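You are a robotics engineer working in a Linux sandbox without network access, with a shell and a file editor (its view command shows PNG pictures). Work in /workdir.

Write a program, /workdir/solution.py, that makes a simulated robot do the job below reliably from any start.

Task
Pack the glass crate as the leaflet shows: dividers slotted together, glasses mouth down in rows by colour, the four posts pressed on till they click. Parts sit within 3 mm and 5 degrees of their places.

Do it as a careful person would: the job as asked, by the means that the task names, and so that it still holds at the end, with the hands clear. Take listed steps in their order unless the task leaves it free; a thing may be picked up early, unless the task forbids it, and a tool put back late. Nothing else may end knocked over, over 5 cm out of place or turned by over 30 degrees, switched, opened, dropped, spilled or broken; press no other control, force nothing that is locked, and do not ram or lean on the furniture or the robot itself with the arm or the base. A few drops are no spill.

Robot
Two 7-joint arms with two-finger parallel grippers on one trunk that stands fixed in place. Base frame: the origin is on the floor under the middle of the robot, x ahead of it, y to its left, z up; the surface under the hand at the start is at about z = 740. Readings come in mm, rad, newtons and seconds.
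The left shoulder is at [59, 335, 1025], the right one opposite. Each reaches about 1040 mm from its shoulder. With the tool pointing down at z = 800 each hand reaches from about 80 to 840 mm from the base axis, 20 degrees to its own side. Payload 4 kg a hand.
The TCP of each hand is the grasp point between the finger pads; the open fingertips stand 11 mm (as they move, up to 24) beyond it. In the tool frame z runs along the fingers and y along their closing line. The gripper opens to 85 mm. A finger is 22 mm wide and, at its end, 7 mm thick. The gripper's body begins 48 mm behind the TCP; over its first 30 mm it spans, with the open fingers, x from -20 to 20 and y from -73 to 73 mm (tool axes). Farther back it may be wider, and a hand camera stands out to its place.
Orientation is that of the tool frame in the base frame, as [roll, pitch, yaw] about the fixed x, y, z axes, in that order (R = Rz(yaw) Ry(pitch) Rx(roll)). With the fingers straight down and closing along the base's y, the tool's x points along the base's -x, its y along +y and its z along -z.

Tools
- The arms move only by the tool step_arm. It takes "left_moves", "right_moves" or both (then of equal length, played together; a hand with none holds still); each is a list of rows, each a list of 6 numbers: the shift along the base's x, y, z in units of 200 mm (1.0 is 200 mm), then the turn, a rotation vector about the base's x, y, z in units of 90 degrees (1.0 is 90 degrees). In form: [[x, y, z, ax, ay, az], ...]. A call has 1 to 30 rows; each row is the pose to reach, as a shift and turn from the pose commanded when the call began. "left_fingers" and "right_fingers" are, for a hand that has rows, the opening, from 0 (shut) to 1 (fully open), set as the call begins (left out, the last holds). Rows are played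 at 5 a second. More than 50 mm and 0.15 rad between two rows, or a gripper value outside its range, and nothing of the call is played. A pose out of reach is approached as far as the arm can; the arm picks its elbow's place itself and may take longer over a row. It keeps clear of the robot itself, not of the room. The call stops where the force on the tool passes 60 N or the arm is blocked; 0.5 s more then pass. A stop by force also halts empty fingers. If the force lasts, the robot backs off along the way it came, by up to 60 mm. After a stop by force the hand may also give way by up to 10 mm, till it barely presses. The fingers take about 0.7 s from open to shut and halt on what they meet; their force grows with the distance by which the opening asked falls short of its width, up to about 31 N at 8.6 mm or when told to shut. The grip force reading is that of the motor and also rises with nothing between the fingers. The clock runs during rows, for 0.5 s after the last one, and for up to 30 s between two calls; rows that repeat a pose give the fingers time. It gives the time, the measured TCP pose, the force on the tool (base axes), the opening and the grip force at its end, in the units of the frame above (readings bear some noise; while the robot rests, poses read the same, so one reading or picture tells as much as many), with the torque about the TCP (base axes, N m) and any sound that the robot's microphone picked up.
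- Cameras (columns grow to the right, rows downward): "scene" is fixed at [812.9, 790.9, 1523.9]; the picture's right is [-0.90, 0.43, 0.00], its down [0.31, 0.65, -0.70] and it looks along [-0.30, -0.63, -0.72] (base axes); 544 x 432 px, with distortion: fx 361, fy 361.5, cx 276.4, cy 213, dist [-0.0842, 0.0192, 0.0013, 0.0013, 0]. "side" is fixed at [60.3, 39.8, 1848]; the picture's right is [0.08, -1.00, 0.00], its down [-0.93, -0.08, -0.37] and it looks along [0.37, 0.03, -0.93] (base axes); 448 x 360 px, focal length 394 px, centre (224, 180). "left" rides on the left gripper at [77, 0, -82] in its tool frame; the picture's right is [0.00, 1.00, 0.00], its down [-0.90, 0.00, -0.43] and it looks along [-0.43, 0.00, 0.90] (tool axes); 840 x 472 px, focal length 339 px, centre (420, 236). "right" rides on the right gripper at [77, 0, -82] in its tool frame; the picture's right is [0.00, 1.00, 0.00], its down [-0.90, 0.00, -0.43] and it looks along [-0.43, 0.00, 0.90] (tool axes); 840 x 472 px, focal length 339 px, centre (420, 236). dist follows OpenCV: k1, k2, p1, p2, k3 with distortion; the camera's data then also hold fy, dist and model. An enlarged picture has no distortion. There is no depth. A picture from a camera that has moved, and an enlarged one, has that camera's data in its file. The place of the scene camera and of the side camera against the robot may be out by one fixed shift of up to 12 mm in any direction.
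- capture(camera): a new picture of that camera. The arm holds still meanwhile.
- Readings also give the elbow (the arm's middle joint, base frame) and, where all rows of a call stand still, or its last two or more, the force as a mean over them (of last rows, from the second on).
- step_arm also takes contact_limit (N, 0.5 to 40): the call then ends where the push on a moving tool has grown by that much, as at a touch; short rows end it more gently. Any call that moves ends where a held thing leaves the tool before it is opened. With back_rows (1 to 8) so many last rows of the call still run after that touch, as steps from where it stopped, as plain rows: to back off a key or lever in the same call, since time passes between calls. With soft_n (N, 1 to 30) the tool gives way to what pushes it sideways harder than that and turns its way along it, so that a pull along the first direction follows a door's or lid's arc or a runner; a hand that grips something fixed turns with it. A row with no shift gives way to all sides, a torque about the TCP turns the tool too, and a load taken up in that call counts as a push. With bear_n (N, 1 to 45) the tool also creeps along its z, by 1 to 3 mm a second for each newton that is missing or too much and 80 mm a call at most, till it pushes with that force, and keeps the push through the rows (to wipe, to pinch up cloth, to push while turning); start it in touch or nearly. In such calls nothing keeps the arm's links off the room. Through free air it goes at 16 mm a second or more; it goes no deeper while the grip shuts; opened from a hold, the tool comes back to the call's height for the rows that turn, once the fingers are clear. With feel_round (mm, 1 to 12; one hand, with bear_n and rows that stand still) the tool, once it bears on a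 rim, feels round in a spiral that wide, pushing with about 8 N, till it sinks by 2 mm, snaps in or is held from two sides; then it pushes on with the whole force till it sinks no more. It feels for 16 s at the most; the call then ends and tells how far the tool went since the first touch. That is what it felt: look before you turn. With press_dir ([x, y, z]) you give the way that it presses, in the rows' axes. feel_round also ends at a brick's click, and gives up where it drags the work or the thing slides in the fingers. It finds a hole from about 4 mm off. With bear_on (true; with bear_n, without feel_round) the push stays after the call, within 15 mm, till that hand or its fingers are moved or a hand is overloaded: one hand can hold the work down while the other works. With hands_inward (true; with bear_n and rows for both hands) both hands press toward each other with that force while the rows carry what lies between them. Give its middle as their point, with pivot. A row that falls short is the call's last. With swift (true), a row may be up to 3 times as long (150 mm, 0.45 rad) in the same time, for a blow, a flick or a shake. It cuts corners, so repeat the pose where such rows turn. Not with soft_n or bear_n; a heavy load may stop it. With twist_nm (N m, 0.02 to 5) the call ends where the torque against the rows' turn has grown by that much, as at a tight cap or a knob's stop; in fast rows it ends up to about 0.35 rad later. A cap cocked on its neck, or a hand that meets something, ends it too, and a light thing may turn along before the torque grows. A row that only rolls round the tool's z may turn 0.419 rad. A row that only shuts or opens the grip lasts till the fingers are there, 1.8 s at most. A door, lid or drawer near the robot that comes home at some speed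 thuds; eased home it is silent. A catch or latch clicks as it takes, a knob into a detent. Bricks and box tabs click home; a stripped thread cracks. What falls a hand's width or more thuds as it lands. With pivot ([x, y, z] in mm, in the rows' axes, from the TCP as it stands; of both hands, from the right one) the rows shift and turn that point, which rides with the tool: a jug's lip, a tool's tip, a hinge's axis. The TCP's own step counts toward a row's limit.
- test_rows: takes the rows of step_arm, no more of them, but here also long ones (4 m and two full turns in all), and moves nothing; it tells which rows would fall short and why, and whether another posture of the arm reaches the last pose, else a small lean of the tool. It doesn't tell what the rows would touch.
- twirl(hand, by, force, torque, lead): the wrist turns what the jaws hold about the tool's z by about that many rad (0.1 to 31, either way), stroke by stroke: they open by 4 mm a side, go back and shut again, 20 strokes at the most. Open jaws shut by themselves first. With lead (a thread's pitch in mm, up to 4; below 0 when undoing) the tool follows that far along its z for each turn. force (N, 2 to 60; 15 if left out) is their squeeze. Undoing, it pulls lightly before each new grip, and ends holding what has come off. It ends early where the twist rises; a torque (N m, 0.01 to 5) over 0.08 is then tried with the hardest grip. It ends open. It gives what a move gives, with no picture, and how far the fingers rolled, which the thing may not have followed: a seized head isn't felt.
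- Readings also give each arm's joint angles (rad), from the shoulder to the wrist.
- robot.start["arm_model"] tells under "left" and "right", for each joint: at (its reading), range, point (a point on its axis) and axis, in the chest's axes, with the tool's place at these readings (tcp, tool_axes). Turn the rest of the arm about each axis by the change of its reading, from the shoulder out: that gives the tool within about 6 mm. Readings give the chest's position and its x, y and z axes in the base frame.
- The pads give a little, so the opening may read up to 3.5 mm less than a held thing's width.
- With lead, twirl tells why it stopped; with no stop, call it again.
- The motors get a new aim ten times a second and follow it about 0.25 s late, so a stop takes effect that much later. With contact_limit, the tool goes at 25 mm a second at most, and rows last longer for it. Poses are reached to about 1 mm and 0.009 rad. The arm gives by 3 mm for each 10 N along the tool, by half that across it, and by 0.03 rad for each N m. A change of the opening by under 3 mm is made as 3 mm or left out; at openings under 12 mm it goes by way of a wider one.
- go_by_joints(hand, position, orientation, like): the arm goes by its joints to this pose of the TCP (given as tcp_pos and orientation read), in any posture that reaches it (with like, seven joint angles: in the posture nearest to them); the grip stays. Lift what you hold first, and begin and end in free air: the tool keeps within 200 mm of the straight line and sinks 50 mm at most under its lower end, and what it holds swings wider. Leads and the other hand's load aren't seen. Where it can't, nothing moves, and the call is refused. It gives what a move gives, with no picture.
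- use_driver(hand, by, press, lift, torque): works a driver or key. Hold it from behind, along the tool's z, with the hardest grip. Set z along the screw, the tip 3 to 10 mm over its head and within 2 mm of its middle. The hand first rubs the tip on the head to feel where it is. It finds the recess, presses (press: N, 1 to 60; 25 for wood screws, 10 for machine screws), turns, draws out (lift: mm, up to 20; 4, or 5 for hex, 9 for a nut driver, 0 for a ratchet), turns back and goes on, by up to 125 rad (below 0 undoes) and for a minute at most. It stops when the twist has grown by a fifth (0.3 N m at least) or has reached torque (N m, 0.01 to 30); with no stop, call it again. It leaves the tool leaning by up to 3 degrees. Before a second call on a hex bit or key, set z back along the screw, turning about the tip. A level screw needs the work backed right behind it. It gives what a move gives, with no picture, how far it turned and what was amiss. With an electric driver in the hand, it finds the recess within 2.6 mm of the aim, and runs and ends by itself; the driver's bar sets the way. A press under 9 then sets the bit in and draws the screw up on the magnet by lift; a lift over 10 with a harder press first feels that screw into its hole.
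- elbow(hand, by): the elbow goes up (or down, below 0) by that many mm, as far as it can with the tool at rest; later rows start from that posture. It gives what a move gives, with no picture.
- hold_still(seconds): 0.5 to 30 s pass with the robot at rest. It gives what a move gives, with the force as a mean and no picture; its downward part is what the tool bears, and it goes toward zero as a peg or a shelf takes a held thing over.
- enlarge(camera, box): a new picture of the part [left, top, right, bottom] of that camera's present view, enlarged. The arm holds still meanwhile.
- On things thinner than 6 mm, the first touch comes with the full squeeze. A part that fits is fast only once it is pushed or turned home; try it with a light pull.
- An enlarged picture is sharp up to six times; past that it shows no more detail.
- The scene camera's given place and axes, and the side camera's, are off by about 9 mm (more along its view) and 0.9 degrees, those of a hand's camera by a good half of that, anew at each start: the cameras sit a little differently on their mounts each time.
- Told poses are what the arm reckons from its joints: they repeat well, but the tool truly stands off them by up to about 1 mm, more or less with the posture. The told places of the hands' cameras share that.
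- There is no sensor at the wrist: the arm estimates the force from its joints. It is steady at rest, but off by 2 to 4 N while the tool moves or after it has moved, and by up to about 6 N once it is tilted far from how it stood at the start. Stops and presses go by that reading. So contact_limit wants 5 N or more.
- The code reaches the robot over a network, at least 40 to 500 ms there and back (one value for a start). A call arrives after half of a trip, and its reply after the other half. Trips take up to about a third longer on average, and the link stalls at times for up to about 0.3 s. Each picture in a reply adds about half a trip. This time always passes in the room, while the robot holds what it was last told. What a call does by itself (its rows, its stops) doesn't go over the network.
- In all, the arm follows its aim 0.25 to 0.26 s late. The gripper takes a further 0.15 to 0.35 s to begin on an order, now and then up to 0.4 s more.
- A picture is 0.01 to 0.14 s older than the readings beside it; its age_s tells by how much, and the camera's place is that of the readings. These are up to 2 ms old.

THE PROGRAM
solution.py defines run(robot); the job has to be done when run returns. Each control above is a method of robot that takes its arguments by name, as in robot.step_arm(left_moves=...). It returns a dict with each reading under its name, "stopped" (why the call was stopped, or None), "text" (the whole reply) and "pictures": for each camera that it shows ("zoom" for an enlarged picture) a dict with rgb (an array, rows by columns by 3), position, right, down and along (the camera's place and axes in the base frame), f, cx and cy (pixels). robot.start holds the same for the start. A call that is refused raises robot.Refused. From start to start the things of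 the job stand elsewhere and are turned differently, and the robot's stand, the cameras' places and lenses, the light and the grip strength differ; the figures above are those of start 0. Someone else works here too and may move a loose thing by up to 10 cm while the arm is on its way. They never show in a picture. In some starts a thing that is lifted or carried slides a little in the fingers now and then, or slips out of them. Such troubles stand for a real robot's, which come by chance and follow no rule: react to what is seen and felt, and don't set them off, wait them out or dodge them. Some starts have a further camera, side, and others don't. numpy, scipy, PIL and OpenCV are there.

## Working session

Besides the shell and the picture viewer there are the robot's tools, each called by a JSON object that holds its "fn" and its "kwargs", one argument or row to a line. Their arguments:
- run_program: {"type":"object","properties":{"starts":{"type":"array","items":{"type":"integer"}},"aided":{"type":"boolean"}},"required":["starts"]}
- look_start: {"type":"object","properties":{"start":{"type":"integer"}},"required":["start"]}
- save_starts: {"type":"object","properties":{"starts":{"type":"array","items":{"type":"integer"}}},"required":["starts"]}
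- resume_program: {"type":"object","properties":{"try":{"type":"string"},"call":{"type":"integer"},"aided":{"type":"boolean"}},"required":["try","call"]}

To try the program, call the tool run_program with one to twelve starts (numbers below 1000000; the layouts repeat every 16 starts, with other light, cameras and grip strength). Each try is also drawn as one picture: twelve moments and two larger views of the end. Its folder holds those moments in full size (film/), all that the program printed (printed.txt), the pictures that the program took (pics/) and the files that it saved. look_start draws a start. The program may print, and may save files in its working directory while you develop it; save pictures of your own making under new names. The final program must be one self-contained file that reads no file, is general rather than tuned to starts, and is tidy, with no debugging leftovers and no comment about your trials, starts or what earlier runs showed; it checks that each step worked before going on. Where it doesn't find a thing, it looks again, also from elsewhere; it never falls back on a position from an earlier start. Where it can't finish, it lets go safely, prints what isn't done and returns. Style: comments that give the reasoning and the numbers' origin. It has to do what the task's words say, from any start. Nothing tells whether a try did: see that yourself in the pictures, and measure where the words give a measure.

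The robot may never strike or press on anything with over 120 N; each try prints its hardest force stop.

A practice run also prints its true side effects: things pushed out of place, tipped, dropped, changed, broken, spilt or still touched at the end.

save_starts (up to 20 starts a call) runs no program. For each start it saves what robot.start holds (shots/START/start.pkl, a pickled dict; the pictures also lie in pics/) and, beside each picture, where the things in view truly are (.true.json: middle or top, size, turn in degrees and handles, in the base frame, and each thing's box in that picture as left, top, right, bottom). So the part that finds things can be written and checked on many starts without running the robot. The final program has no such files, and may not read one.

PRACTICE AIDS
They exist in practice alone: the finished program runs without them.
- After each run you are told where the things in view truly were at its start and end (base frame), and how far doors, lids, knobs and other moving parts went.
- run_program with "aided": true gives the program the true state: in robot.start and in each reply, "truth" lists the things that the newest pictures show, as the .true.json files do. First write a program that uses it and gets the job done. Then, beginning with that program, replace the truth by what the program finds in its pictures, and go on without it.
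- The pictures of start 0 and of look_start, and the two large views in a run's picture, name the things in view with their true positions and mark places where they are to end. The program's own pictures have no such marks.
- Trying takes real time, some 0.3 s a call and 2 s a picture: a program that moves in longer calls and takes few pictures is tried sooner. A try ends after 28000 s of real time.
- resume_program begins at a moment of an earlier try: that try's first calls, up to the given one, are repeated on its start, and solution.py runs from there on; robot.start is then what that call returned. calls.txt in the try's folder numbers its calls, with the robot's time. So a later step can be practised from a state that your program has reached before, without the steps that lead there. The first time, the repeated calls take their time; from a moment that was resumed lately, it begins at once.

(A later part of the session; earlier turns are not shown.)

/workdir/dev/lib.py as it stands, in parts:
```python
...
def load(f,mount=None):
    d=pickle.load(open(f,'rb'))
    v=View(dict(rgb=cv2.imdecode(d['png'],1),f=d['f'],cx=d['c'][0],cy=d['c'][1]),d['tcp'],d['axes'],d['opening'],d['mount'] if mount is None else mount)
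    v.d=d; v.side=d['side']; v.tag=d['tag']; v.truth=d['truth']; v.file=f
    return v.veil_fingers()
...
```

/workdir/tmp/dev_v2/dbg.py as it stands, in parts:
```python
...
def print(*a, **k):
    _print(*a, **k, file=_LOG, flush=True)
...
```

```bash
cd /workdir && sed -n 270,530p dev/p7_job.py; cat dev/mock.py dev/dbg.py dev/build.sh dev/lg.sh
```

```text
    def candidates(self, hand, place):
        for again in range(3):
            parts = [part for part in self.loose if part.name == place.name]
            if parts:
                return parts
            if again < 2:
                self.survey(hand, place.kind)
        raise Setback(f"no {place.name} was found")

    # ----- choosing how -----
    def obstacles(self, but=None):
        rim = [placed(line((-106, y, z), (106, y, z), 36), turn_z(a), 0.0)[:, 0] for a in (0, 90, 180, 270)
               for y, z in ((WALL_INNER, WALL_TOP), (WALL_OUTER, WALL_TOP), (WALL_OUTER, 20))]
        pegs = box_corners((-BOSS_AT, BOSS_AT), (-BOSS_AT, BOSS_AT), [PEG_TOP])
        parts = [self.in_place(place) for place in self.packed] + [part for part in self.loose if part is not but]
        return np.concatenate([in_crate(self.crate, np.concatenate(rim + [pegs])), self.tray.skin(), self.holders]
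                              + [part.skin() for part in parts])

    def pose_cost(self, hand, pose, openings, obstacles):
        """0 for a pose that is easy and has room all round; from about 3 on it is likely to fail."""
        tcp, yaw, tilt = pose
        strain = max(hand.strain(tcp, yaw, tilt), hand.strain(np.r_[tcp[:2], TRAVEL_HEIGHT], yaw, tilt))
        room = min(hand_clearance(tcp, tool_axes(yaw, tilt), opening, obstacles) for opening in openings)
        failures = sum(1 + 2 * (abs(wrapped(yaw - other_yaw)) < 25 and abs(tilt - other_tilt) < 12)
                       for other, other_yaw, other_tilt in self.failed if np.linalg.norm(tcp - other) < 30)
        return (6 * strain ** 2 + max(0.0, 8 - room) ** 2 / 25 + 6 * max(0.0, 0.5 - room) + failures
                + abs(wrapped(yaw - hand.middle_yaw(tcp))) / 300)

    def cheapest_grasp(self, hand, grasps, extra=lambda grasp: 0.0):
        """The best of these grasps, all of one part, and its cost."""
        part = grasps[0].part
        near = self.obstacles(but=part)
        near = near[np.linalg.norm(near - part.middle, axis=1) < 380]
        costs = [self.pose_cost(hand, (g.tcp, g.yaw, g.tilt), (g.width, g.width + g.play), near) + extra(g)
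                 + abs(g.tilt) / 40 * (part.lean < 45) + 2 / g.play + 4 * max(0.0, 0.55 - part.share) for g in grasps]
        return grasps[int(np.argmin(costs))], min(costs)

    def cheapest_yaw(self, hand, held, place):
        """The best yaw at which to pack a held part, and its cost."""
        target = self.in_place(place)
        near = self.obstacles()
        near = near[np.linalg.norm(near - target.origin, axis=1) < 380]
        step = 180.0 if held.kind == "divider" else 15.0
        yaws = bearing(target.axes[:, 0]) + np.arange(0.0, 360.0, step)
        opening = WIDTH[held.kind] + OPEN_TO_LEAVE[held.kind]
        costs = [self.pose_cost(hand, pose_for(held, target.origin, yaw), [opening], near) for yaw in yaws]
        return yaws[int(np.argmin(costs))], min(costs)

    def choose(self, hand, place):
        """The grasp that is easiest both to take and to pack from, and whether it is one that
        only shifts a post to a better spot, which counts 1.5 for the detour."""
        packing = {}

        def packing_cost(grasp):
            if grasp.tilt not in packing.setdefault(grasp.part.lean > 45, {}):
                packing[grasp.part.lean > 45][grasp.tilt] = self.cheapest_yaw(hand, grasp.held, place)[1]
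            return packing[grasp.part.lean > 45][grasp.tilt]

        options = []
        for part in self.candidates(hand, place):
            options.append((*self.cheapest_grasp(hand, packing_grasps(part), packing_cost), False))
            if part.kind == "post" and part.lean > 45:
                detour = 1.5 + min(packing[True].values())
                options.append((*self.cheapest_grasp(hand, shifting_grasps(part),
                                                     lambda g: detour + abs(g.tilt) / 80 + g.width / 60), True))
        grasp, cost, shifting = min(options, key=lambda option: option[1])
        print('chose', grasp.part.name, grasp.part.middle.round(), 'yaw %.0f tilt %.0f w %.0f+%.0f cost %.2f' % (grasp.yaw, grasp.tilt, grasp.width, grasp.play, cost), 'SHIFT' * shifting, 't', hand.reply['time_s'])  #D
        return grasp, shifting

    # ----- taking and putting down -----
    def take(self, hand, grasp):
        """Looks at the part again from just above, since it may have been moved, and takes it."""
        part, above = grasp.part, 50.0 * UP
        self.failed.append((grasp.tcp, grasp.yaw, grasp.tilt))      # until it has worked
        hand.travel(grasp.tcp + above, grasp.yaw, grasp.tilt, grasp.width + grasp.play)
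        seen = seen_closely(hand.look(), part)
        print('   refind', seen.origin - part.origin, round(seen.share, 2))  #D
        if seen.share < LEAST_SHARE[part.kind]:
            raise Setback(f"the {part.name} isn't where it was")
        grasp = grasp.on(seen)
        hand.pose_at(grasp.tcp + above, grasp.yaw, grasp.tilt)
        if hand.feel(grasp.tcp - hand.tcp, step=5.0):
            raise Setback(f"the fingers met something on their way to the {part.name}")
        hand.grip(0)
        print('   gripped', hand.opening, hand.reply[hand.side + '_grip_force'], hand.tcp - grasp.tcp, hand.force)  #D
        if abs(hand.opening - grasp.width) > min(4.0, grasp.width / 2):
            hand.grip(grasp.width + grasp.play)
            raise Setback(f"the fingers didn't close on the {part.name}")
        self.failed.pop()
        self.loose.remove(part)
        self.taken = grasp
        hand.held = seen.within(hand.tcp, hand.axes)
        hand.held.origin[1] = grasp.held.origin[1]     # the fingers centre it
        hand.rise(hand.tcp[2] + 20, step=10)
        hand.rise()

    def put_down(self, hand, pose):
        """Lowers the held part till it rests, outside the crate, and lets go."""
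        tcp, yaw, tilt = pose
        hand.travel(tcp + 50 * UP, yaw, tilt)
        hand.pose_at(tcp + 50 * UP, yaw, tilt)
        hand.feel(-38 * UP, step=5.0) or hand.feel(-14 * UP, 6.0, 1.5)
        print('   laid', hand.tcp - tcp, hand.force)  #D
        part = hand.let_go(hand.opening + 10)
        part.share = 1.0
        self.loose.append(part)

    def shift_post(self, hand, grasp):
        """Lays a post on a free spot of the tray, turned so that it is easy to take from there."""
        self.take(hand, grasp)
        obstacles, options = self.obstacles(), []
        for x, yaw in itertools.product((-60, -20, 20, 60), range(0, 360, 30)):
            axes = tool_axes(yaw, grasp.tilt)
            tcp = self.tray.origin + self.tray.axes @ (x, 0, POST_RADIUS) - axes @ hand.held.middle
            laid = hand.held.out_of(tcp, axes)
            crowding = max(0.0, 45 - np.linalg.norm(obstacles - laid.middle, axis=1).min()) / 4
            options.append((self.pose_cost(hand, (tcp, yaw, grasp.tilt), [grasp.width + 10], obstacles) + crowding
                            + self.cheapest_grasp(hand, packing_grasps(laid)[:1])[1], (tcp, yaw, grasp.tilt)))
        self.put_down(hand, min(options, key=lambda option: option[0])[1])

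    # ----- packing -----
    def aim(self, hand, place, yaw):
        """Carries the held part over its place. From a picture of both it works out the hand's
        pose with the part in its place."""
        kind = place.kind
        tcp, yaw, tilt = pose_for(hand.held, self.in_place(place).origin, yaw)
        # A divider is drawn back so that the far wall shows, a post so that its peg does.
        aside = {"divider": -35.0, "glass": 0.0, "post": 14.0 if tilt > -25 else -22.0}[kind]
        hand.travel(tcp + LOOK_HEIGHT[kind] * UP + aside * heading(yaw), yaw, tilt)
        view = hand.look()
        downs = [-hand.axes[2]] + [-self.taken.axes[2]] * (self.taken.part.lean > 45)
        held = seen_in_hand(view, hand.held, downs)
        print('   held', held.middle - hand.held.middle, 'tilt %.1f' % (upright_tilt(held) - upright_tilt(hand.held)), round(held.share, 2), 'w', hand.opening)  #D
        if held.share > 0.4:
            hand.held = held
        self.without_held(hand, view)
        if kind == "post":
            peg, share = fit_peg(view, self.crate, place.origin)
            print('   peg', peg - self.in_place(place).origin, round(share, 2))  #D
            if share < 0.6:
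                self.crate_moved(hand)
            target = place.moved(peg)
        else:
            target = self.in_place(place, self.crate_in(hand, view))
        if kind == "divider":
            yaw += wrapped(bearing(target.axes[:, 0]) - bearing(tool_axes(yaw, tilt) @ hand.held.axes[:, 0]), 180)
        return pose_for(hand.held, np.r_[target.origin[:2], self.in_place(place).origin[2]], yaw)

    def press_on(self, hand, seat):
        """Presses a held post down till it clicks, which takes about 15 N; from 28 N on it slides
        in the fingers. The peg's top is 10 mm over its seat."""
        clicks = hand.clicks
        hand.feel((seat - hand.tcp[2] - 8) * UP, step=1.5)
        print('   touched', hand.tcp[2] - seat, hand.force)  #D
        for push in (20, 27):
            if hand.clicks == clicks:
                hand.feel(-14 * UP, push, 1.0)
                print('   pressed', hand.tcp[2] - seat, hand.force)  #D
            if hand.clicks == clicks and hand.tcp[2] - seat > 5:
                hand.feel_round(4, 20)
                print('   felt round', hand.tcp[2] - seat, hand.force)  #D
        return hand.clicks > clicks

    def insert(self, hand, place):
        """Lowers the held part into its place and lets go. Caught on a wall or a divider it stops
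        18 mm or more too high; a little less is a slide in the fingers."""
        for _ in range(3):
            yaw, cost = self.cheapest_yaw(hand, hand.held, place)
            print('   place yaw %.0f cost %.2f' % (yaw, cost))  #D
            try:
                tcp, yaw, tilt = self.aim(hand, place, yaw)
                hand.pose_at(tcp + LOOK_HEIGHT[place.kind] * UP, yaw, tilt)
                if not hand.feel((ENTRY_HEIGHT[place.kind] - LOOK_HEIGHT[place.kind]) * UP, step=5.0):
                    hand.pose_at(tcp + ENTRY_HEIGHT[place.kind] * UP, yaw, tilt)
                    print('   aimed', hand.tcp - tcp)  #D
                    if place.kind == "post":
                        done = self.press_on(hand, tcp[2])
                    else:
                        hand.feel((tcp[2] - hand.tcp[2] - 2) * UP)
                        done = hand.tcp[2] - tcp[2] < 12
                    print('   lowered', hand.tcp - tcp, hand.force, done)  #D
                    if done:
                        return hand.let_go(hand.opening + OPEN_TO_LEAVE[place.kind])
                print(f"The {place.name} didn't go in.")
            except Dropped:
                raise
            except Setback as setback:
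                print(f"Setback: {setback}.")
                if "arm" in str(setback):
                    self.failed.append(pose_for(hand.held, self.in_place(place).origin, yaw))
            hand.rise(hand.tcp[2] + 45, step=10)
        raise Setback(f"the {place.name} wouldn't go in")

    def check(self, hand, place):
        """Looks whether the part sits in its place. A divider's height shows only from the side."""
        hand.rise()
        if place.kind == "divider":
            middle = in_crate(self.crate, -2.5 * place.origin * [1, 1, 0])
            hand.go(np.r_[middle[:2], TRAVEL_HEIGHT + 20], hand.yaw, 0, rest=2)
        view = hand.look()
        target = self.in_place(place, self.crate_in(hand, view))
        seen = seen_in_place(view, target)
        off = np.linalg.norm(seen.middle - target.middle)
        askew = np.degrees(np.arccos(np.clip(seen.axes[:, 2] @ target.axes[:, 2], -1, 1)))
        print('   check', (seen.middle - target.middle) @ target.axes, '%.1f deg' % askew, round(seen.share, 2))  #D
        return seen.share > 0.35 and off < 4 and askew < 4

    def pack(self, hand, place):
        self.make_way(hand)
        grasp, shifting = self.choose(hand, place)
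        if shifting:
            self.shift_post(hand, grasp)
            grasp, _ = self.cheapest_grasp(hand, packing_grasps(self.loose[-1]))
        self.take(hand, grasp)
        self.insert(hand, place)
        self.packed.append(place)
        try:
            if not self.check(hand, place):
                print('CHECK FAILED')  #D
        except Setback as setback:
            print('CHECK FAILED', setback)  #D

    def withdraw(self, hand):
        """Puts back what the hand still holds, and lifts it clear."""
        if hand.held:
            self.put_down(hand, (self.taken.tcp, self.taken.yaw, self.taken.tilt))
        hand.rise(hand.tcp[2] + 30, step=10)
        hand.rise()

    def do(self):
        self.prepare()
        self.survey(self.left, "divider")
        for place in self.places:
            hand = self.right if place.kind == "glass" else self.left
            for tries in range(TRIES):
                try:
                    self.pack(hand, place)
                    break
                except Setback as setback:
                    print(f"Setback: {setback}.")
                    hand.look()  #D
                    self.withdraw(hand)
                    self.loose = [part for part in self.loose if part.kind != place.kind]
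            else:
                raise Setback(f"the {place.name} couldn't be packed in {TRIES} tries")
        self.left.look_at(in_crate(self.crate, (0, 0, 0)), 260, 135)  #D


def run(robot):
    job = Job(robot)
    try:
        job.do()
    except Setback as setback:
        print("Not finished:", setback)
    for hand in (job.left, job.right):
        job.park(hand)
# smoke test: a robot that does as told, with stored pictures
import sys,pickle,glob,os,copy
os.makedirs('/workdir/tmp/mock',exist_ok=True); os.chdir('/workdir/tmp/mock')
exec(open('/workdir/dev/lib.py').read())
M,C=pickle.load(open('/workdir/tmp/mounts.pkl','rb')); s=3
VL=views(s,'left',('survey',),M); VR=views(s,'right',('survey',),M); T=truth(s)
exec(open('/workdir/solution.py').read())
c=[t for t in T if 'crate' in t['name']][0]; CR=np.array([*c['centre'][:2],wrapped(c['yaw'],90),740.])
fit_crate=lambda v,g,span=6:(g.copy(),0.9); search_crate=lambda *a:CR.copy(); mount_by_crate=lambda v,m,c:(m,c,.9)
label_redness=lambda v,c:40.*(abs(c[2]-CR[2]-270)<1)
_T,_g,_d,_p=Tray,find_glasses,find_dividers,find_posts
Tray=lambda v,*a:_T(VL,*a); find_glasses=lambda v,*a,**k:_g(VR,*a,**k); find_dividers=lambda v,*a,**k:_d(VL,*a,**k); find_posts=lambda v,*a,**k:_p(VL,*a,**k)
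def _wrap(f):
    def g(view,part,*a):
        f(view,part,*a); p=part.moved(part.origin); p.share=.9; return p
    return g
seen_closely,seen_in_hand,seen_in_place=map(_wrap,(seen_closely,seen_in_hand,seen_in_place))
rng=np.random.default_rng(int(sys.argv[1]) if sys.argv[1:] else 0); P=float(sys.argv[2]) if sys.argv[2:] else 0
class R:
    class Refused(Exception): pass
    def __init__(self):
        self.start=pickle.load(open(f'/workdir/shots/{s}/start.pkl','rb')); self.r=dict(self.start); self.n=0
    def reply(self,**k):
        self.n+=1; self.r['time_s']=self.n; return {**self.r,'text':'','stopped':None,**k}
    def capture(self,camera): return self.reply()
    def go_by_joints(self,hand,position,orientation,like):
        self.r[hand+'_tcp_pos']=position; self.r[hand+'_orientation']=orientation; self.r[hand+'_joint angles']=like; return self.reply()
    def step_arm(self,**k):
        h='left' if 'left_moves' in k else 'right'; rows=np.array(k[h+'_moves']); assert 1<=len(rows)<=30
        full=np.r_[np.zeros((1,6)),rows]; Rr=Rotation.from_rotvec(full[:,3:]*90,degrees=True)
        assert np.linalg.norm(np.diff(full[:,:3],axis=0),axis=1).max()*200<=50 and (Rr[1:]*Rr[:-1].inv()).magnitude().max()<=.15
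        self.r[h+'_tcp_pos']=list(self.r[h+'_tcp_pos']+rows[-1,:3]*200)
        self.r[h+'_orientation']=list((Rr[-1]*Rotation.from_euler('xyz',self.r[h+'_orientation'])).as_euler('xyz'))
        if h+'_fingers' in k:
            f=sys._getframe()
            while f and 'grasp' not in f.f_locals: f=f.f_back
            self.r[h+'_width']=k[h+'_fingers']*85 or f.f_locals['grasp'].width
        if rng.random()<P/3: self.r[h+'_width']=0.
        if rng.random()<P: return self.reply(stopped='blocked')
        return self.reply(text='heard: snap' if k.get('contact_limit',0)>15 else '')
r=R(); run(r); _print=__builtins__.print; _print('calls',r.n)


# ===== development only =====
import pickle as _pk, sys as _sys
np.set_printoptions(precision=2, suppress=True, linewidth=200)
_N = [0]
_TR = {}
def _dump(hand, view, truth, tag):
    _pk.dump(dict(png=cv2.imencode('.png', view.rgb)[1], f=view.focus, c=view.middle, tcp=view.tcp, axes=view.axes, opening=view.opening,
                  side=hand.side, mount=hand.mount.copy(), truth=truth, tag=tag, time=hand.reply['time_s'], yaw=hand.yaw, lean=hand.lean, held=hand.held and dict(vars(hand.held))), open('w%03d_%s.pkl' % (_N[0], tag), 'wb'))
    view.number = _N[0]
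    _N[0] += 1
def _look(self):
    r = self.robot.capture(camera=self.side)
    view = View(r['pictures'][self.side], self.tcp, self.axes, self.opening, self.mount).veil_fingers()
    f = _sys._getframe(1)
    while f.f_code.co_name in ('look_from', '<listcomp>', 'look_at', 'more_views'): f = f.f_back
    if r.get('truth'): _TR['now'] = r['truth']
    _dump(self, view, r.get('truth'), f.f_code.co_name)
    return view
Hand.look = _look
_LOG = open('log.txt', 'w')
_print = print
def print(*a, **k):
    _print(*a, **k, file=_LOG, flush=True)
_read = Hand.read
_JL = open('joints.txt', 'w')
def _read2(self, reply):
    t = reply.get('text', '')
    lines = [l for l in t.splitlines() if not l.startswith(('left_', 'right_', 'chest', 'time_s', 'left joints', 'right joints'))]
    lines = [l.replace('the force on the tool changed by as much as was asked; the commanded pose now lies on the row\'s line, as far along as the tool got', 'touch') for l in lines]
    lines = [l for l in lines if not l.endswith('touch')]
    if lines and reply is not self.robot.start:
        print('      [%s %.0f] %s' % (self.side, reply['time_s'], ' / '.join(lines)[:300]))
    try:
        return _read(self, reply)
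    finally:
        _print(reply['time_s'], self.side, self.tcp, 'yaw %.0f' % self.yaw, np.array(reply[self.side + '_joint angles']), np.array(reply[self.side + '_elbow']), self.force, self.opening, file=_JL, flush=True)
Hand.read = _read2
#!/bin/sh
# build.sh dev [extra]: with debug lines; build.sh: final
cd /workdir
if [ "$1" = dev ]; then shift; cat dev/p[1-9]_*.py dev/dbg.py "$@" > solution.py
else cat dev/p[1-9]_*.py | grep -v '#D$' > solution.py; fi
python3 -m py_compile solution.py
#!/bin/sh
# notable lines of runs
for r in "$@"; do echo "== $r"; grep -n "Setback\|Not fin\|didn't\|FAILED\|unwinding\|felt round\|\[\(left\|right\) " $r/log.txt | grep -v "heard: snap$" | cut -c1-${W:-220}; echo "snaps $(grep -c 'heard: snap' $r/log.txt)"; done
```

```bash
cd /workdir && cat dev/lib.py && cat dev/exp6.py | head -70 && ls runs | tail -30 && ls shots | head -30 && python3 - <<'E'
import json,glob
for s in range(16):
    f=glob.glob(f'shots/{s}/pics/*scene.true.json')
    if not f: continue
    T=json.load(open(f[0]))
    T=T if isinstance(T,list) else T.get('things',T)
    if s==0: print(T[0]); print([t['name'] for t in T])
E
```

```text
import sys,pickle,time,glob,json,os
_parts=[p for p in('p1_base','p2_edges','p3_crate','p4_parts','p5_strays') if os.path.exists(f'/workdir/dev/{p}.py')]
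exec(''.join(open(f'/workdir/dev/{p}.py').read() for p in _parts))
np.set_printoptions(precision=2,suppress=True,linewidth=200)
from PIL import Image, ImageDraw
def load(f,mount=None):
    d=pickle.load(open(f,'rb'))
    v=View(dict(rgb=cv2.imdecode(d['png'],1),f=d['f'],cx=d['c'][0],cy=d['c'][1]),d['tcp'],d['axes'],d['opening'],d['mount'] if mount is None else mount)
    v.d=d; v.side=d['side']; v.tag=d['tag']; v.truth=d['truth']; v.file=f
    return v.veil_fingers()
RUNS={int(p.split('start')[1]):p for p in glob.glob('/workdir/runs/00[67]_start*')}
def views(s,side=None,tags=None,mounts=None):
    out=[]
    for f in sorted(glob.glob(RUNS[s]+'/w*.pkl')):
        if tags and not any(f.endswith(t+'.pkl') for t in tags): continue
        v=load(f)
        if side and v.side!=side: continue
        if mounts: v.remount(mounts[s,v.side]); v.veil_fingers()
        out.append(v)
    return out
def truth(s):
    T={}
    for f in glob.glob(f'/workdir/shots/{s%16}/pics/*.true.json'):
        for t in json.load(open(f))['things']: T[(t['name'],tuple(t['centre']))]=t
    return [T[k] for k in sorted(T)]
def crop(v,centre,half,scale,edges=None,pts=None):
    c=v.project(np.array(centre,float)) if len(centre)==3 else np.array(centre,float)
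    hx,hy=(half,half) if np.isscalar(half) else half
    M=np.array([[scale,0,-(c[0]-hx-0.5)*scale-0.5],[0,scale,-(c[1]-hy-0.5)*scale-0.5]])
    im=cv2.warpAffine(v.rgb,M,(int(2*hx*scale),int(2*hy*scale)),flags=cv2.INTER_CUBIC)
    P=[]
    if edges is not None: P.append((edges[:,0],(255,255,0)))
    if pts is not None: P.append((np.array(pts,float),(0,255,255)))
    for p,col in P:
        for u in (v.project(p)-c+[hx,hy])*scale-0.5:
            if np.abs(u).max()<1e4: cv2.circle(im,(int(u[0]*16),int(u[1]*16)),14,col,-1,cv2.LINE_AA,4)
    return im
def sheet(ims,cols,out='/workdir/tmp/o.png',labels=None):
    w=max(i.shape[1] for i in ims);h=max(i.shape[0] for i in ims)
    W=np.zeros((h*((len(ims)+cols-1)//cols),w*cols,3),np.uint8)
    for k,i in enumerate(ims):
        if i.ndim==2: i=np.dstack([i]*3)
        i=np.ascontiguousarray(np.clip(i,0,255).astype(np.uint8))
        if labels: cv2.putText(i,str(labels[k]),(3,12),0,0.4,(255,255,0),1,cv2.LINE_AA)
        W[h*(k//cols):h*(k//cols)+i.shape[0],w*(k%cols):w*(k%cols)+i.shape[1]]=i
    Image.fromarray(W).save(out)

def run(robot):
    job = Job(robot)
    job.prepare()
    job.survey(job.left, "divider")
    rng = np.random.default_rng(int(job.crate[0] * 100))
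    def around(hand, spot):
        for yaw in (180, 110, 250):
            hand.look_at((*spot[:2], TABLE), 270, yaw + hand.middle_yaw(spot) - 180, 110)
    def drop(hand, place, spot, tilt, swing, z=900):
        job.make_way(hand)
        grasp, _ = job.choose(hand, place)
        job.take(hand, grasp)
        spot = hand.tcp.copy() if spot is None else np.r_[spot[:2], z]
        spot[:2] += rng.uniform(-12, 12, 2)
        hand.go(spot, hand.yaw + rng.uniform(-25, 25), tilt)
        hand.held = None
        way = swing * heading(rng.uniform(0, 360))
        hand.play([(hand.tcp + s * way, hand.axes) for s in np.linspace(0.15, 1, 7)], 85)
        robot.hold_still(seconds=1.0)
        around(hand, spot)
    L, R, P = job.left, job.right, job.places
    mid = (job.crate[:2] + job.tray.origin[:2]) / 2
    steps = [lambda: job.pack(L, P[0]),
             lambda: drop(L, P[1], mid + [0, 30], 0, 60),
             lambda: drop(L, P[2], None, 0, 40),
             lambda: drop(L, P[3], job.crate if rng.random() < .5 else None, 10, 50),
             lambda: job.survey(L, "post"),
             lambda: drop(L, P[13], job.crate[:2] + [0, 90], 0, 30),
             lambda: job.survey(R, "glass"),
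             lambda: drop(R, P[4], None, -20, 80),
             lambda: drop(R, P[7], None, -45, 40),
             lambda: job.survey(R, "glass"),
             lambda: drop(R, P[10], job.crate[:2] + [0, -50], -15, 40),
             lambda: drop(R, P[7], None, 25, 90),
             lambda: job.survey(R, "glass")]
    for step in steps:
        try:
            step()
        except Setback as s:
            print('Setback', s)
            for h in (L, R):
                try:
                    h.held = None; h.grip(85); h.rise()
                except Setback: pass
007_start9
008_start0
009_start5
009_start9
010_start16
010_start19
010_start21
010_start26
011_start16
011_start19
011_start21
011_start26
012_start32
012_start33
012_start34
012_start35
012_start36
012_start37
012_start38
012_start39
012_start40
012_start41
012_start42
012_start43
013_start0
013_start1
013_start2
013_start3
013_start4
013_start5
0
1
10
11
12
13
14
15
2
3
4
5
6
7
8
9
{'name': 'glass crate', 'centre': [470.0, 57.0, 768.0], 'size': [236.0, 236.0, 57.0], 'yaw': 2.0, 'tilt': 0, 'foot_top_z': [740.0, 797.0], 'box': [230, 159, 332, 240]}
['glass crate', 'white divider', 'black divider', 'white divider', 'black divider', 'green glass', 'green glass', 'green glass', 'orange glass', 'orange glass', 'orange glass', 'blue glass', 'blue glass', 'blue glass', 'stacking post', 'stacking post']
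```

View /workdir/start0/pics/000_side.png

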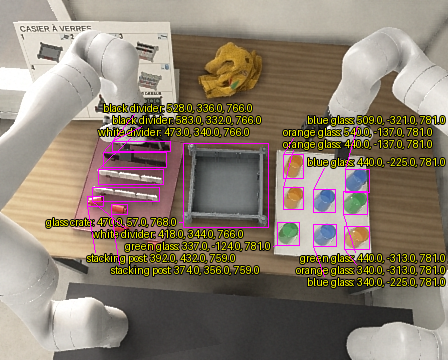

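```bash
cd /workdir && grep -n -A22 "chose red post" runs/012_start38/log.txt | cut -c1-170 | sed -n 1,75p; cat dev/t_err.py; python3 dev/t_err.py runs/012_start3[2-9] | cut -c1-200
```

```text
140:chose red post [327. 326. 765.] yaw 300 tilt -15 w 22+10 cost 1.30  t 642.8
141-   refind [-0.48 -0.34 -0.07] 1.0
142-   gripped 21.6 30.9 [-0.77 -0.1  -0.04] [-1.6  2.2  1.9]
143-   place yaw 162 cost 0.11
144-   held [-0.73 -0.2   0.41] tilt -0.9 0.7 w 21.6
145-   peg [0.74 0.39 0.  ] 0.9
146-   aimed [ 0.73  0.26 16.08]
147-   touched 7.679661896002585 [ 0.   0.6 -0.1]
148-      [left 682] heard: snap
149-   pressed 3.879661896002631 [-0.2  0.9 -5.2]
150-   lowered [0.13 0.26 3.88] [-0.2  0.9 -5.2] True
151-   crate [-0.46  1.31 -0.27 -0.18] 0.81
152-   check [-0.13 -0.27 -0.14] 0.2 deg 1.0
153:chose red post [350. 287. 759.] yaw -129 tilt 40 w 22+10 cost 0.61  t 687.3
154-   refind [-0.81 -0.62 -0.3 ] 1.0
155-   gripped 21.6 30.8 [ 0.44 -0.38 -0.52] [-1.2 -0.9  0.5]
156-   place yaw 132 cost 0.08
157-   held [-11.97  -0.04  10.03] tilt 2.5 0.8 w 21.6
158-   peg [ 0.24 -0.15  0.  ] 0.89
159-   aimed [ 0.48 -0.77 16.55]
160-   touched -7.854539054357701 [-1.8 -0.1  0. ]
161-   pressed -14.854539054357701 [-5.9  3.8 11.9]
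162-      [left 731] heard: snap
163-   pressed -16.554539054357747 [-11.    8.   32.5]
164-   lowered [  0.88   0.03 -16.55] [-11.    8.   32.5] True
165-   crate [ 0.27  0.81 -0.05  0.05] 0.83
166-   check [ 0.72  0.19 -0.  ] 0.1 deg 1.0
167:chose red post [330. 267. 759.] yaw 133 tilt 40 w 22+10 cost 0.50  t 737.3
168-   refind [-1.19  0.19 -0.67] 0.96
169-   gripped 21.6 30.6 [-0.58 -0.09  0.48] [-1.8  2.5  0.8]
170-   place yaw 147 cost 0.10
171-   held [-6.31 -0.26  5.18] tilt 2.1 0.81 w 21.6
172-   peg [-0.27 -1.16  0.  ] 0.9
173-   aimed [-0.06 -0.28 15.47]
174-   touched -6.73343251114261 [-2.1  0.5  3. ]
175-      [left 779] heard: snap
176-   pressed -8.333432511142632 [-2.4  0.6 -0.4]
177-   lowered [-0.46  0.12 -8.33] [-2.4  0.6 -0.4] True
178-   crate [-0.43 -1.14 -0.06  0.2 ] 0.78
179-   check [ 0.28  0.69 -0.  ] 0.2 deg 1.0
180-unwinding left [1.836, 0.586, 0.59, 2.145, -1.213, -0.298, 0.438]
181:chose red post [343. 411. 759.] yaw 261 tilt 20 w 41+10 cost 3.87 SHIFT t 794.7
182-   refind [-0.44 -0.1  -0.06] 0.87
183-   gripped 40.8 30.6 [-0.09  0.05  0.19] [-1.6  0.8  1.4]
184-   laid [ 0.84 -0.19  0.13] [-0.9  1.2  1.7]
185-   refind [-0.13 -0.23 -0.38] 0.96
186-   gripped 21.6 30.8 [-0.66  0.6   0.11] [-2.   1.2  0.4]
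187-   place yaw 132 cost 0.38
188-   held [-10.02  -0.13   8.62] tilt 2.8 0.83 w 21.6
189-   peg [ 0.45 -0.15  0.  ] 0.9
190-   aimed [-0.03 -1.13 16.11]
191-   touched -5.992823593925436 [-2.3  0.6  3.7]
192-   pressed -10.692823593925482 [-0.7 -2.3  1.4]
193-   pressed -10.892823593925527 [-5.5  5.3 19.5]
194-   lowered [  1.17  -1.43 -10.89] [-5.5  5.3 19.5] False
195-The red post didn't go in.
196-   place yaw 132 cost 0.01
197-   held [ 0.84 -0.1   0.36] tilt 2.8 0.79 w 21.6
198-   peg [-4.07 -0.27  0.  ] 0.38
199-find_crate [459.39 -88.78  -3.8  740.55] 0.76
200-Setback: the crate wasn't where it had been.
201-   place yaw 131 cost 0.01
202-   held [-0.2  -0.05  0.87] tilt 1.2 0.87 w 21.6
203-   peg [ 0.02 -0.88  0.  ] 0.89
--
213:chose red post [375. 296. 759.] yaw 89 tilt 40 w 22+10 cost 1.67  t 952.9
214-   refind [ 0.07  0.   -0.68] 0.96
215-   gripped 21.6 30.9 [ 0.01 -0.16  0.04] [-2.3  2.4  2.1]
216-   place yaw 131 cost 0.31
217-   held [-7.14 -0.27  6.63] tilt 1.3 0.86 w 21.6
218-   peg [-4.55  4.12  0.  ] 0.97
219-   aimed [-0.11 -0.1  16.41]
220-   touched -8.185797609546512 [-2.4 -0.2  0.3]
221-   pressed -9.085797609546603 [-8.4  7.1 17.6]
222-      [left 997] heard: snap
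# errors of packed glasses in the crate's frame, by the last truth of each run, and the logged checks
exec(open('/workdir/dev/lib.py').read())
import re
for r in sys.argv[1:]:
    L=open(r+'/log.txt').read()
    ch=[[float(x) for x in m.split()] for m in re.findall(r'check \[(.*?)\]',L)][4:13]
    lo=[[float(x) for x in m.split()] for m in re.findall(r'lowered \[(.*?)\].*True',L)][4:13]
    T=pickle.load(open(sorted(glob.glob(r+'/w*.pkl'))[-1],'rb'))['truth']
    if not T or not [t for t in T if 'crate' in t['name']]: continue
    c=[t for t in T if 'crate' in t['name']][0]; P=np.array([t['centre'][:2] for t in T if t['name'].endswith('glass') and apart(t['centre'],c['centre'])<110 and t['centre'][2]==780])
    if len(P)<9: continue
    best=None
    for dy in np.arange(-.5,.51,.1):
        q=(P-c['centre'][:2])@turn_z(c['yaw']+dy)[:2,:2]; e=q-np.round(q/64)*64
        if best is None or (e**2).sum()<best[0]: best=((e**2).sum(),q,e)
    _,q,e=best; o=np.lexsort((np.round(q[:,0]/64),-np.round(q[:,1]/64)))
    print(r[-8:],'true',np.hypot(*e[o].T).round(1),'mean',e.mean(axis=0).round(1),'| check',np.hypot(*np.array(ch)[:,:2].T).round(1),'| low',np.hypot(*np.array(lo)[:,:2].T).max().round(1))
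_start32 true [0.1 1.5 0.1 0.1 1.4 0.9 1.5 0.1 0.9] mean [-0.5 -0.2] | check [0.1 1.3 0.3 0.4 1.  0.5 0.9 0.6 1.2] | low 0.9
_start37 true [1.2 1.1 0.6 1.3 1.  0.7 1.4 1.3 0.9] mean [-0.9 -0.1] | check [1.2 0.2 0.3 0.6 0.3 0.9 1.2 0.4 0.6] | low 1.4
_start38 true [3.8 5.1 3.4 4.  4.5 4.5 3.  3.6 3.5] mean [3.3 1.4] | check [0.3 0.3 0.8 0.3 0.6 1.  0.  0.6 0.4] | low 1.3
_start39 true [0.5 0.8 0.5 0.3 0.  0.3 1.5 1.4 1.1] mean [-0.2 -0.6] | check [0.1 0.6 0.9 0.4 0.2 0.6 1.5 1.2 0.8] | low 1.1
```

```bash
cd /workdir && python3 - <<'E'
import re,glob,numpy as np
for kind in('glass','divider','post'):
    out=[]
    for f in sorted(glob.glob('runs/01[012]_*/log.txt')):
        for l in open(f):
            if l.startswith('found | '+kind):
                out.append([float(x) for x in re.findall(r'/(\d\.\d\d)',l)])
    print(kind,len(out),sorted(min(o) for o in out if o)[:25],[len(o) for o in out])
E
cat dev/t_stray.py | head -60; cat dev/slips.py
```

```text
glass 16 [0.37, 0.5, 0.52, 0.52, 0.53, 0.56, 0.57, 0.57, 0.6, 0.61, 0.61, 0.63, 0.63, 0.64, 0.65, 0.65] [9, 10, 9, 10, 8, 9, 8, 9, 9, 9, 9, 9, 9, 9, 9, 9]
divider 37 [0.5, 0.53, 0.61, 0.65, 0.71, 0.73, 0.74, 0.77, 0.81, 0.82, 0.82, 0.82, 0.84, 0.84, 0.84, 0.84, 0.85, 0.85, 0.86, 0.86, 0.86, 0.87, 0.88, 0.91, 0.91] [4, 1, 0, 0, 0, 0, 0, 0, 0, 0, 0, 0, 4, 4, 4, 4, 4, 2, 2, 2, 2, 2, 2, 2, 2, 4, 4, 4, 2, 2, 4, 4, 4, 4, 4, 4, 4]
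post 16 [0.75, 0.8, 0.82, 0.83, 0.88, 0.88, 0.88, 0.89, 0.9, 0.91, 0.92, 0.92, 0.93, 0.93, 0.95, 0.95] [4, 1, 1, 4, 4, 4, 4, 4, 1, 4, 4, 4, 1, 4, 4, 2]
exec(open('/workdir/dev/lib.py').read())
from multiprocessing import Pool
cv2.setNumThreads(1)
G=pickle.load(open('tmp/drops/G.pkl','rb'))
def one(i):
    global print
    s,fs,t=G[i]; vs=[load(f) for f in fs]; out=[]; print=lambda *a:out.append(' '.join(map(str,a)))
    c=np.mean([v.eye for v in vs],axis=0)[:2]; t0=time.time()
    kind=t['name'].split()[1]; col=t['name'].split()[0].replace('stacking','red')
    C=[x for x in truth(s) if 'crate' in x['name']][0]; C=np.array([*C['centre'][:2],C['yaw'],740.])
    F=find_fallen_dividers(vs,c,330,C) if kind=='divider' else find_fallen_round(vs,c,330,kind,col)
    T=[x for v in vs for x in v.truth if kind in x['name']]
    r=f"{i} {t['name'][:9]} tilt {t['tilt']} {time.time()-t0:.0f}s {''.join(out)}:"
    seen=[]
    for p in sorted(F,key=lambda p:-p.share):
        if any(np.linalg.norm(p.middle-q.middle)<15 for q in seen): continue
        seen.append(p)
        m=p.at((0,0,20.5)) if kind=='post' else p.middle
        x=min(T,key=lambda x:np.linalg.norm(x['centre']-m)); e=np.linalg.norm(x['centre']-m)
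        tag='*' if x['centre']==t['centre'] and e<15 else ('' if e<15 else 'X')
        r+=f" |{tag}{p.colour[0]} {e:.0f}mm {p.lean-x['tilt']:.0f}° {p.share:.2f}/{support(showing(vs,p.middle),p.edges)[0]:.2f}"+('!COL' if kind=='divider' and e<15 and p.colour[0]!=x['name'][0] else '')
    return r
if __name__=='__main__':
    with Pool(os.cpu_count()) as P:
        for r in P.map(one,[i for i,g in enumerate(G) if any(k in g[2]['name'] for k in sys.argv[1:]) and i!=23]): sys.stdout.write(r+'\n')
# for each slip: the pose before and after, and the truth of that kind of part in the next picture
import sys,glob,pickle,re,numpy as np
for r in sys.argv[1:]:
    L=open(r+'/log.txt').read().splitlines()
    D=None
    for i,l in enumerate(L):
        m=re.search(r'\[(left|right) (\d+)\].*held thing left',l)
        if not m: continue
        D=D or [(f,pickle.load(open(f,'rb'))) for f in sorted(glob.glob(r+'/w*.pkl'))]
        t=float(m.group(2)); ch=[x for x in L[:i] if x.startswith('chose')][-1]
        print(r,l.strip()[:60],'|',ch[:60])
        J=[x for x in open(r+'/joints.txt') if abs(float(x.split()[0])-t+1)<3.5 and x.split()[1]==m.group(1)]
        print('    ',[(x.split()[0],x.split(']')[0].split()[-1],x.split()[-1]) for x in J])
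        name=' '.join(ch.split()[1:3]).replace('red post','post')
        before=[d for f,d in D if d['time']<t-0.6][-1]; after=[(f,d) for f,d in D if d['time']>=t-0.6][:4]
        B=[(t['centre'],t['yaw'],t['tilt']) for t in before['truth'] if name in t['name']]
        print('     before',B)
        for f,d in after[:2]: print('     ',f[-16:],[(t['centre'],t['yaw'],t['tilt']) for t in d['truth'] if name in t['name'] and (t['centre'],t['yaw'],t['tilt']) not in B])
```

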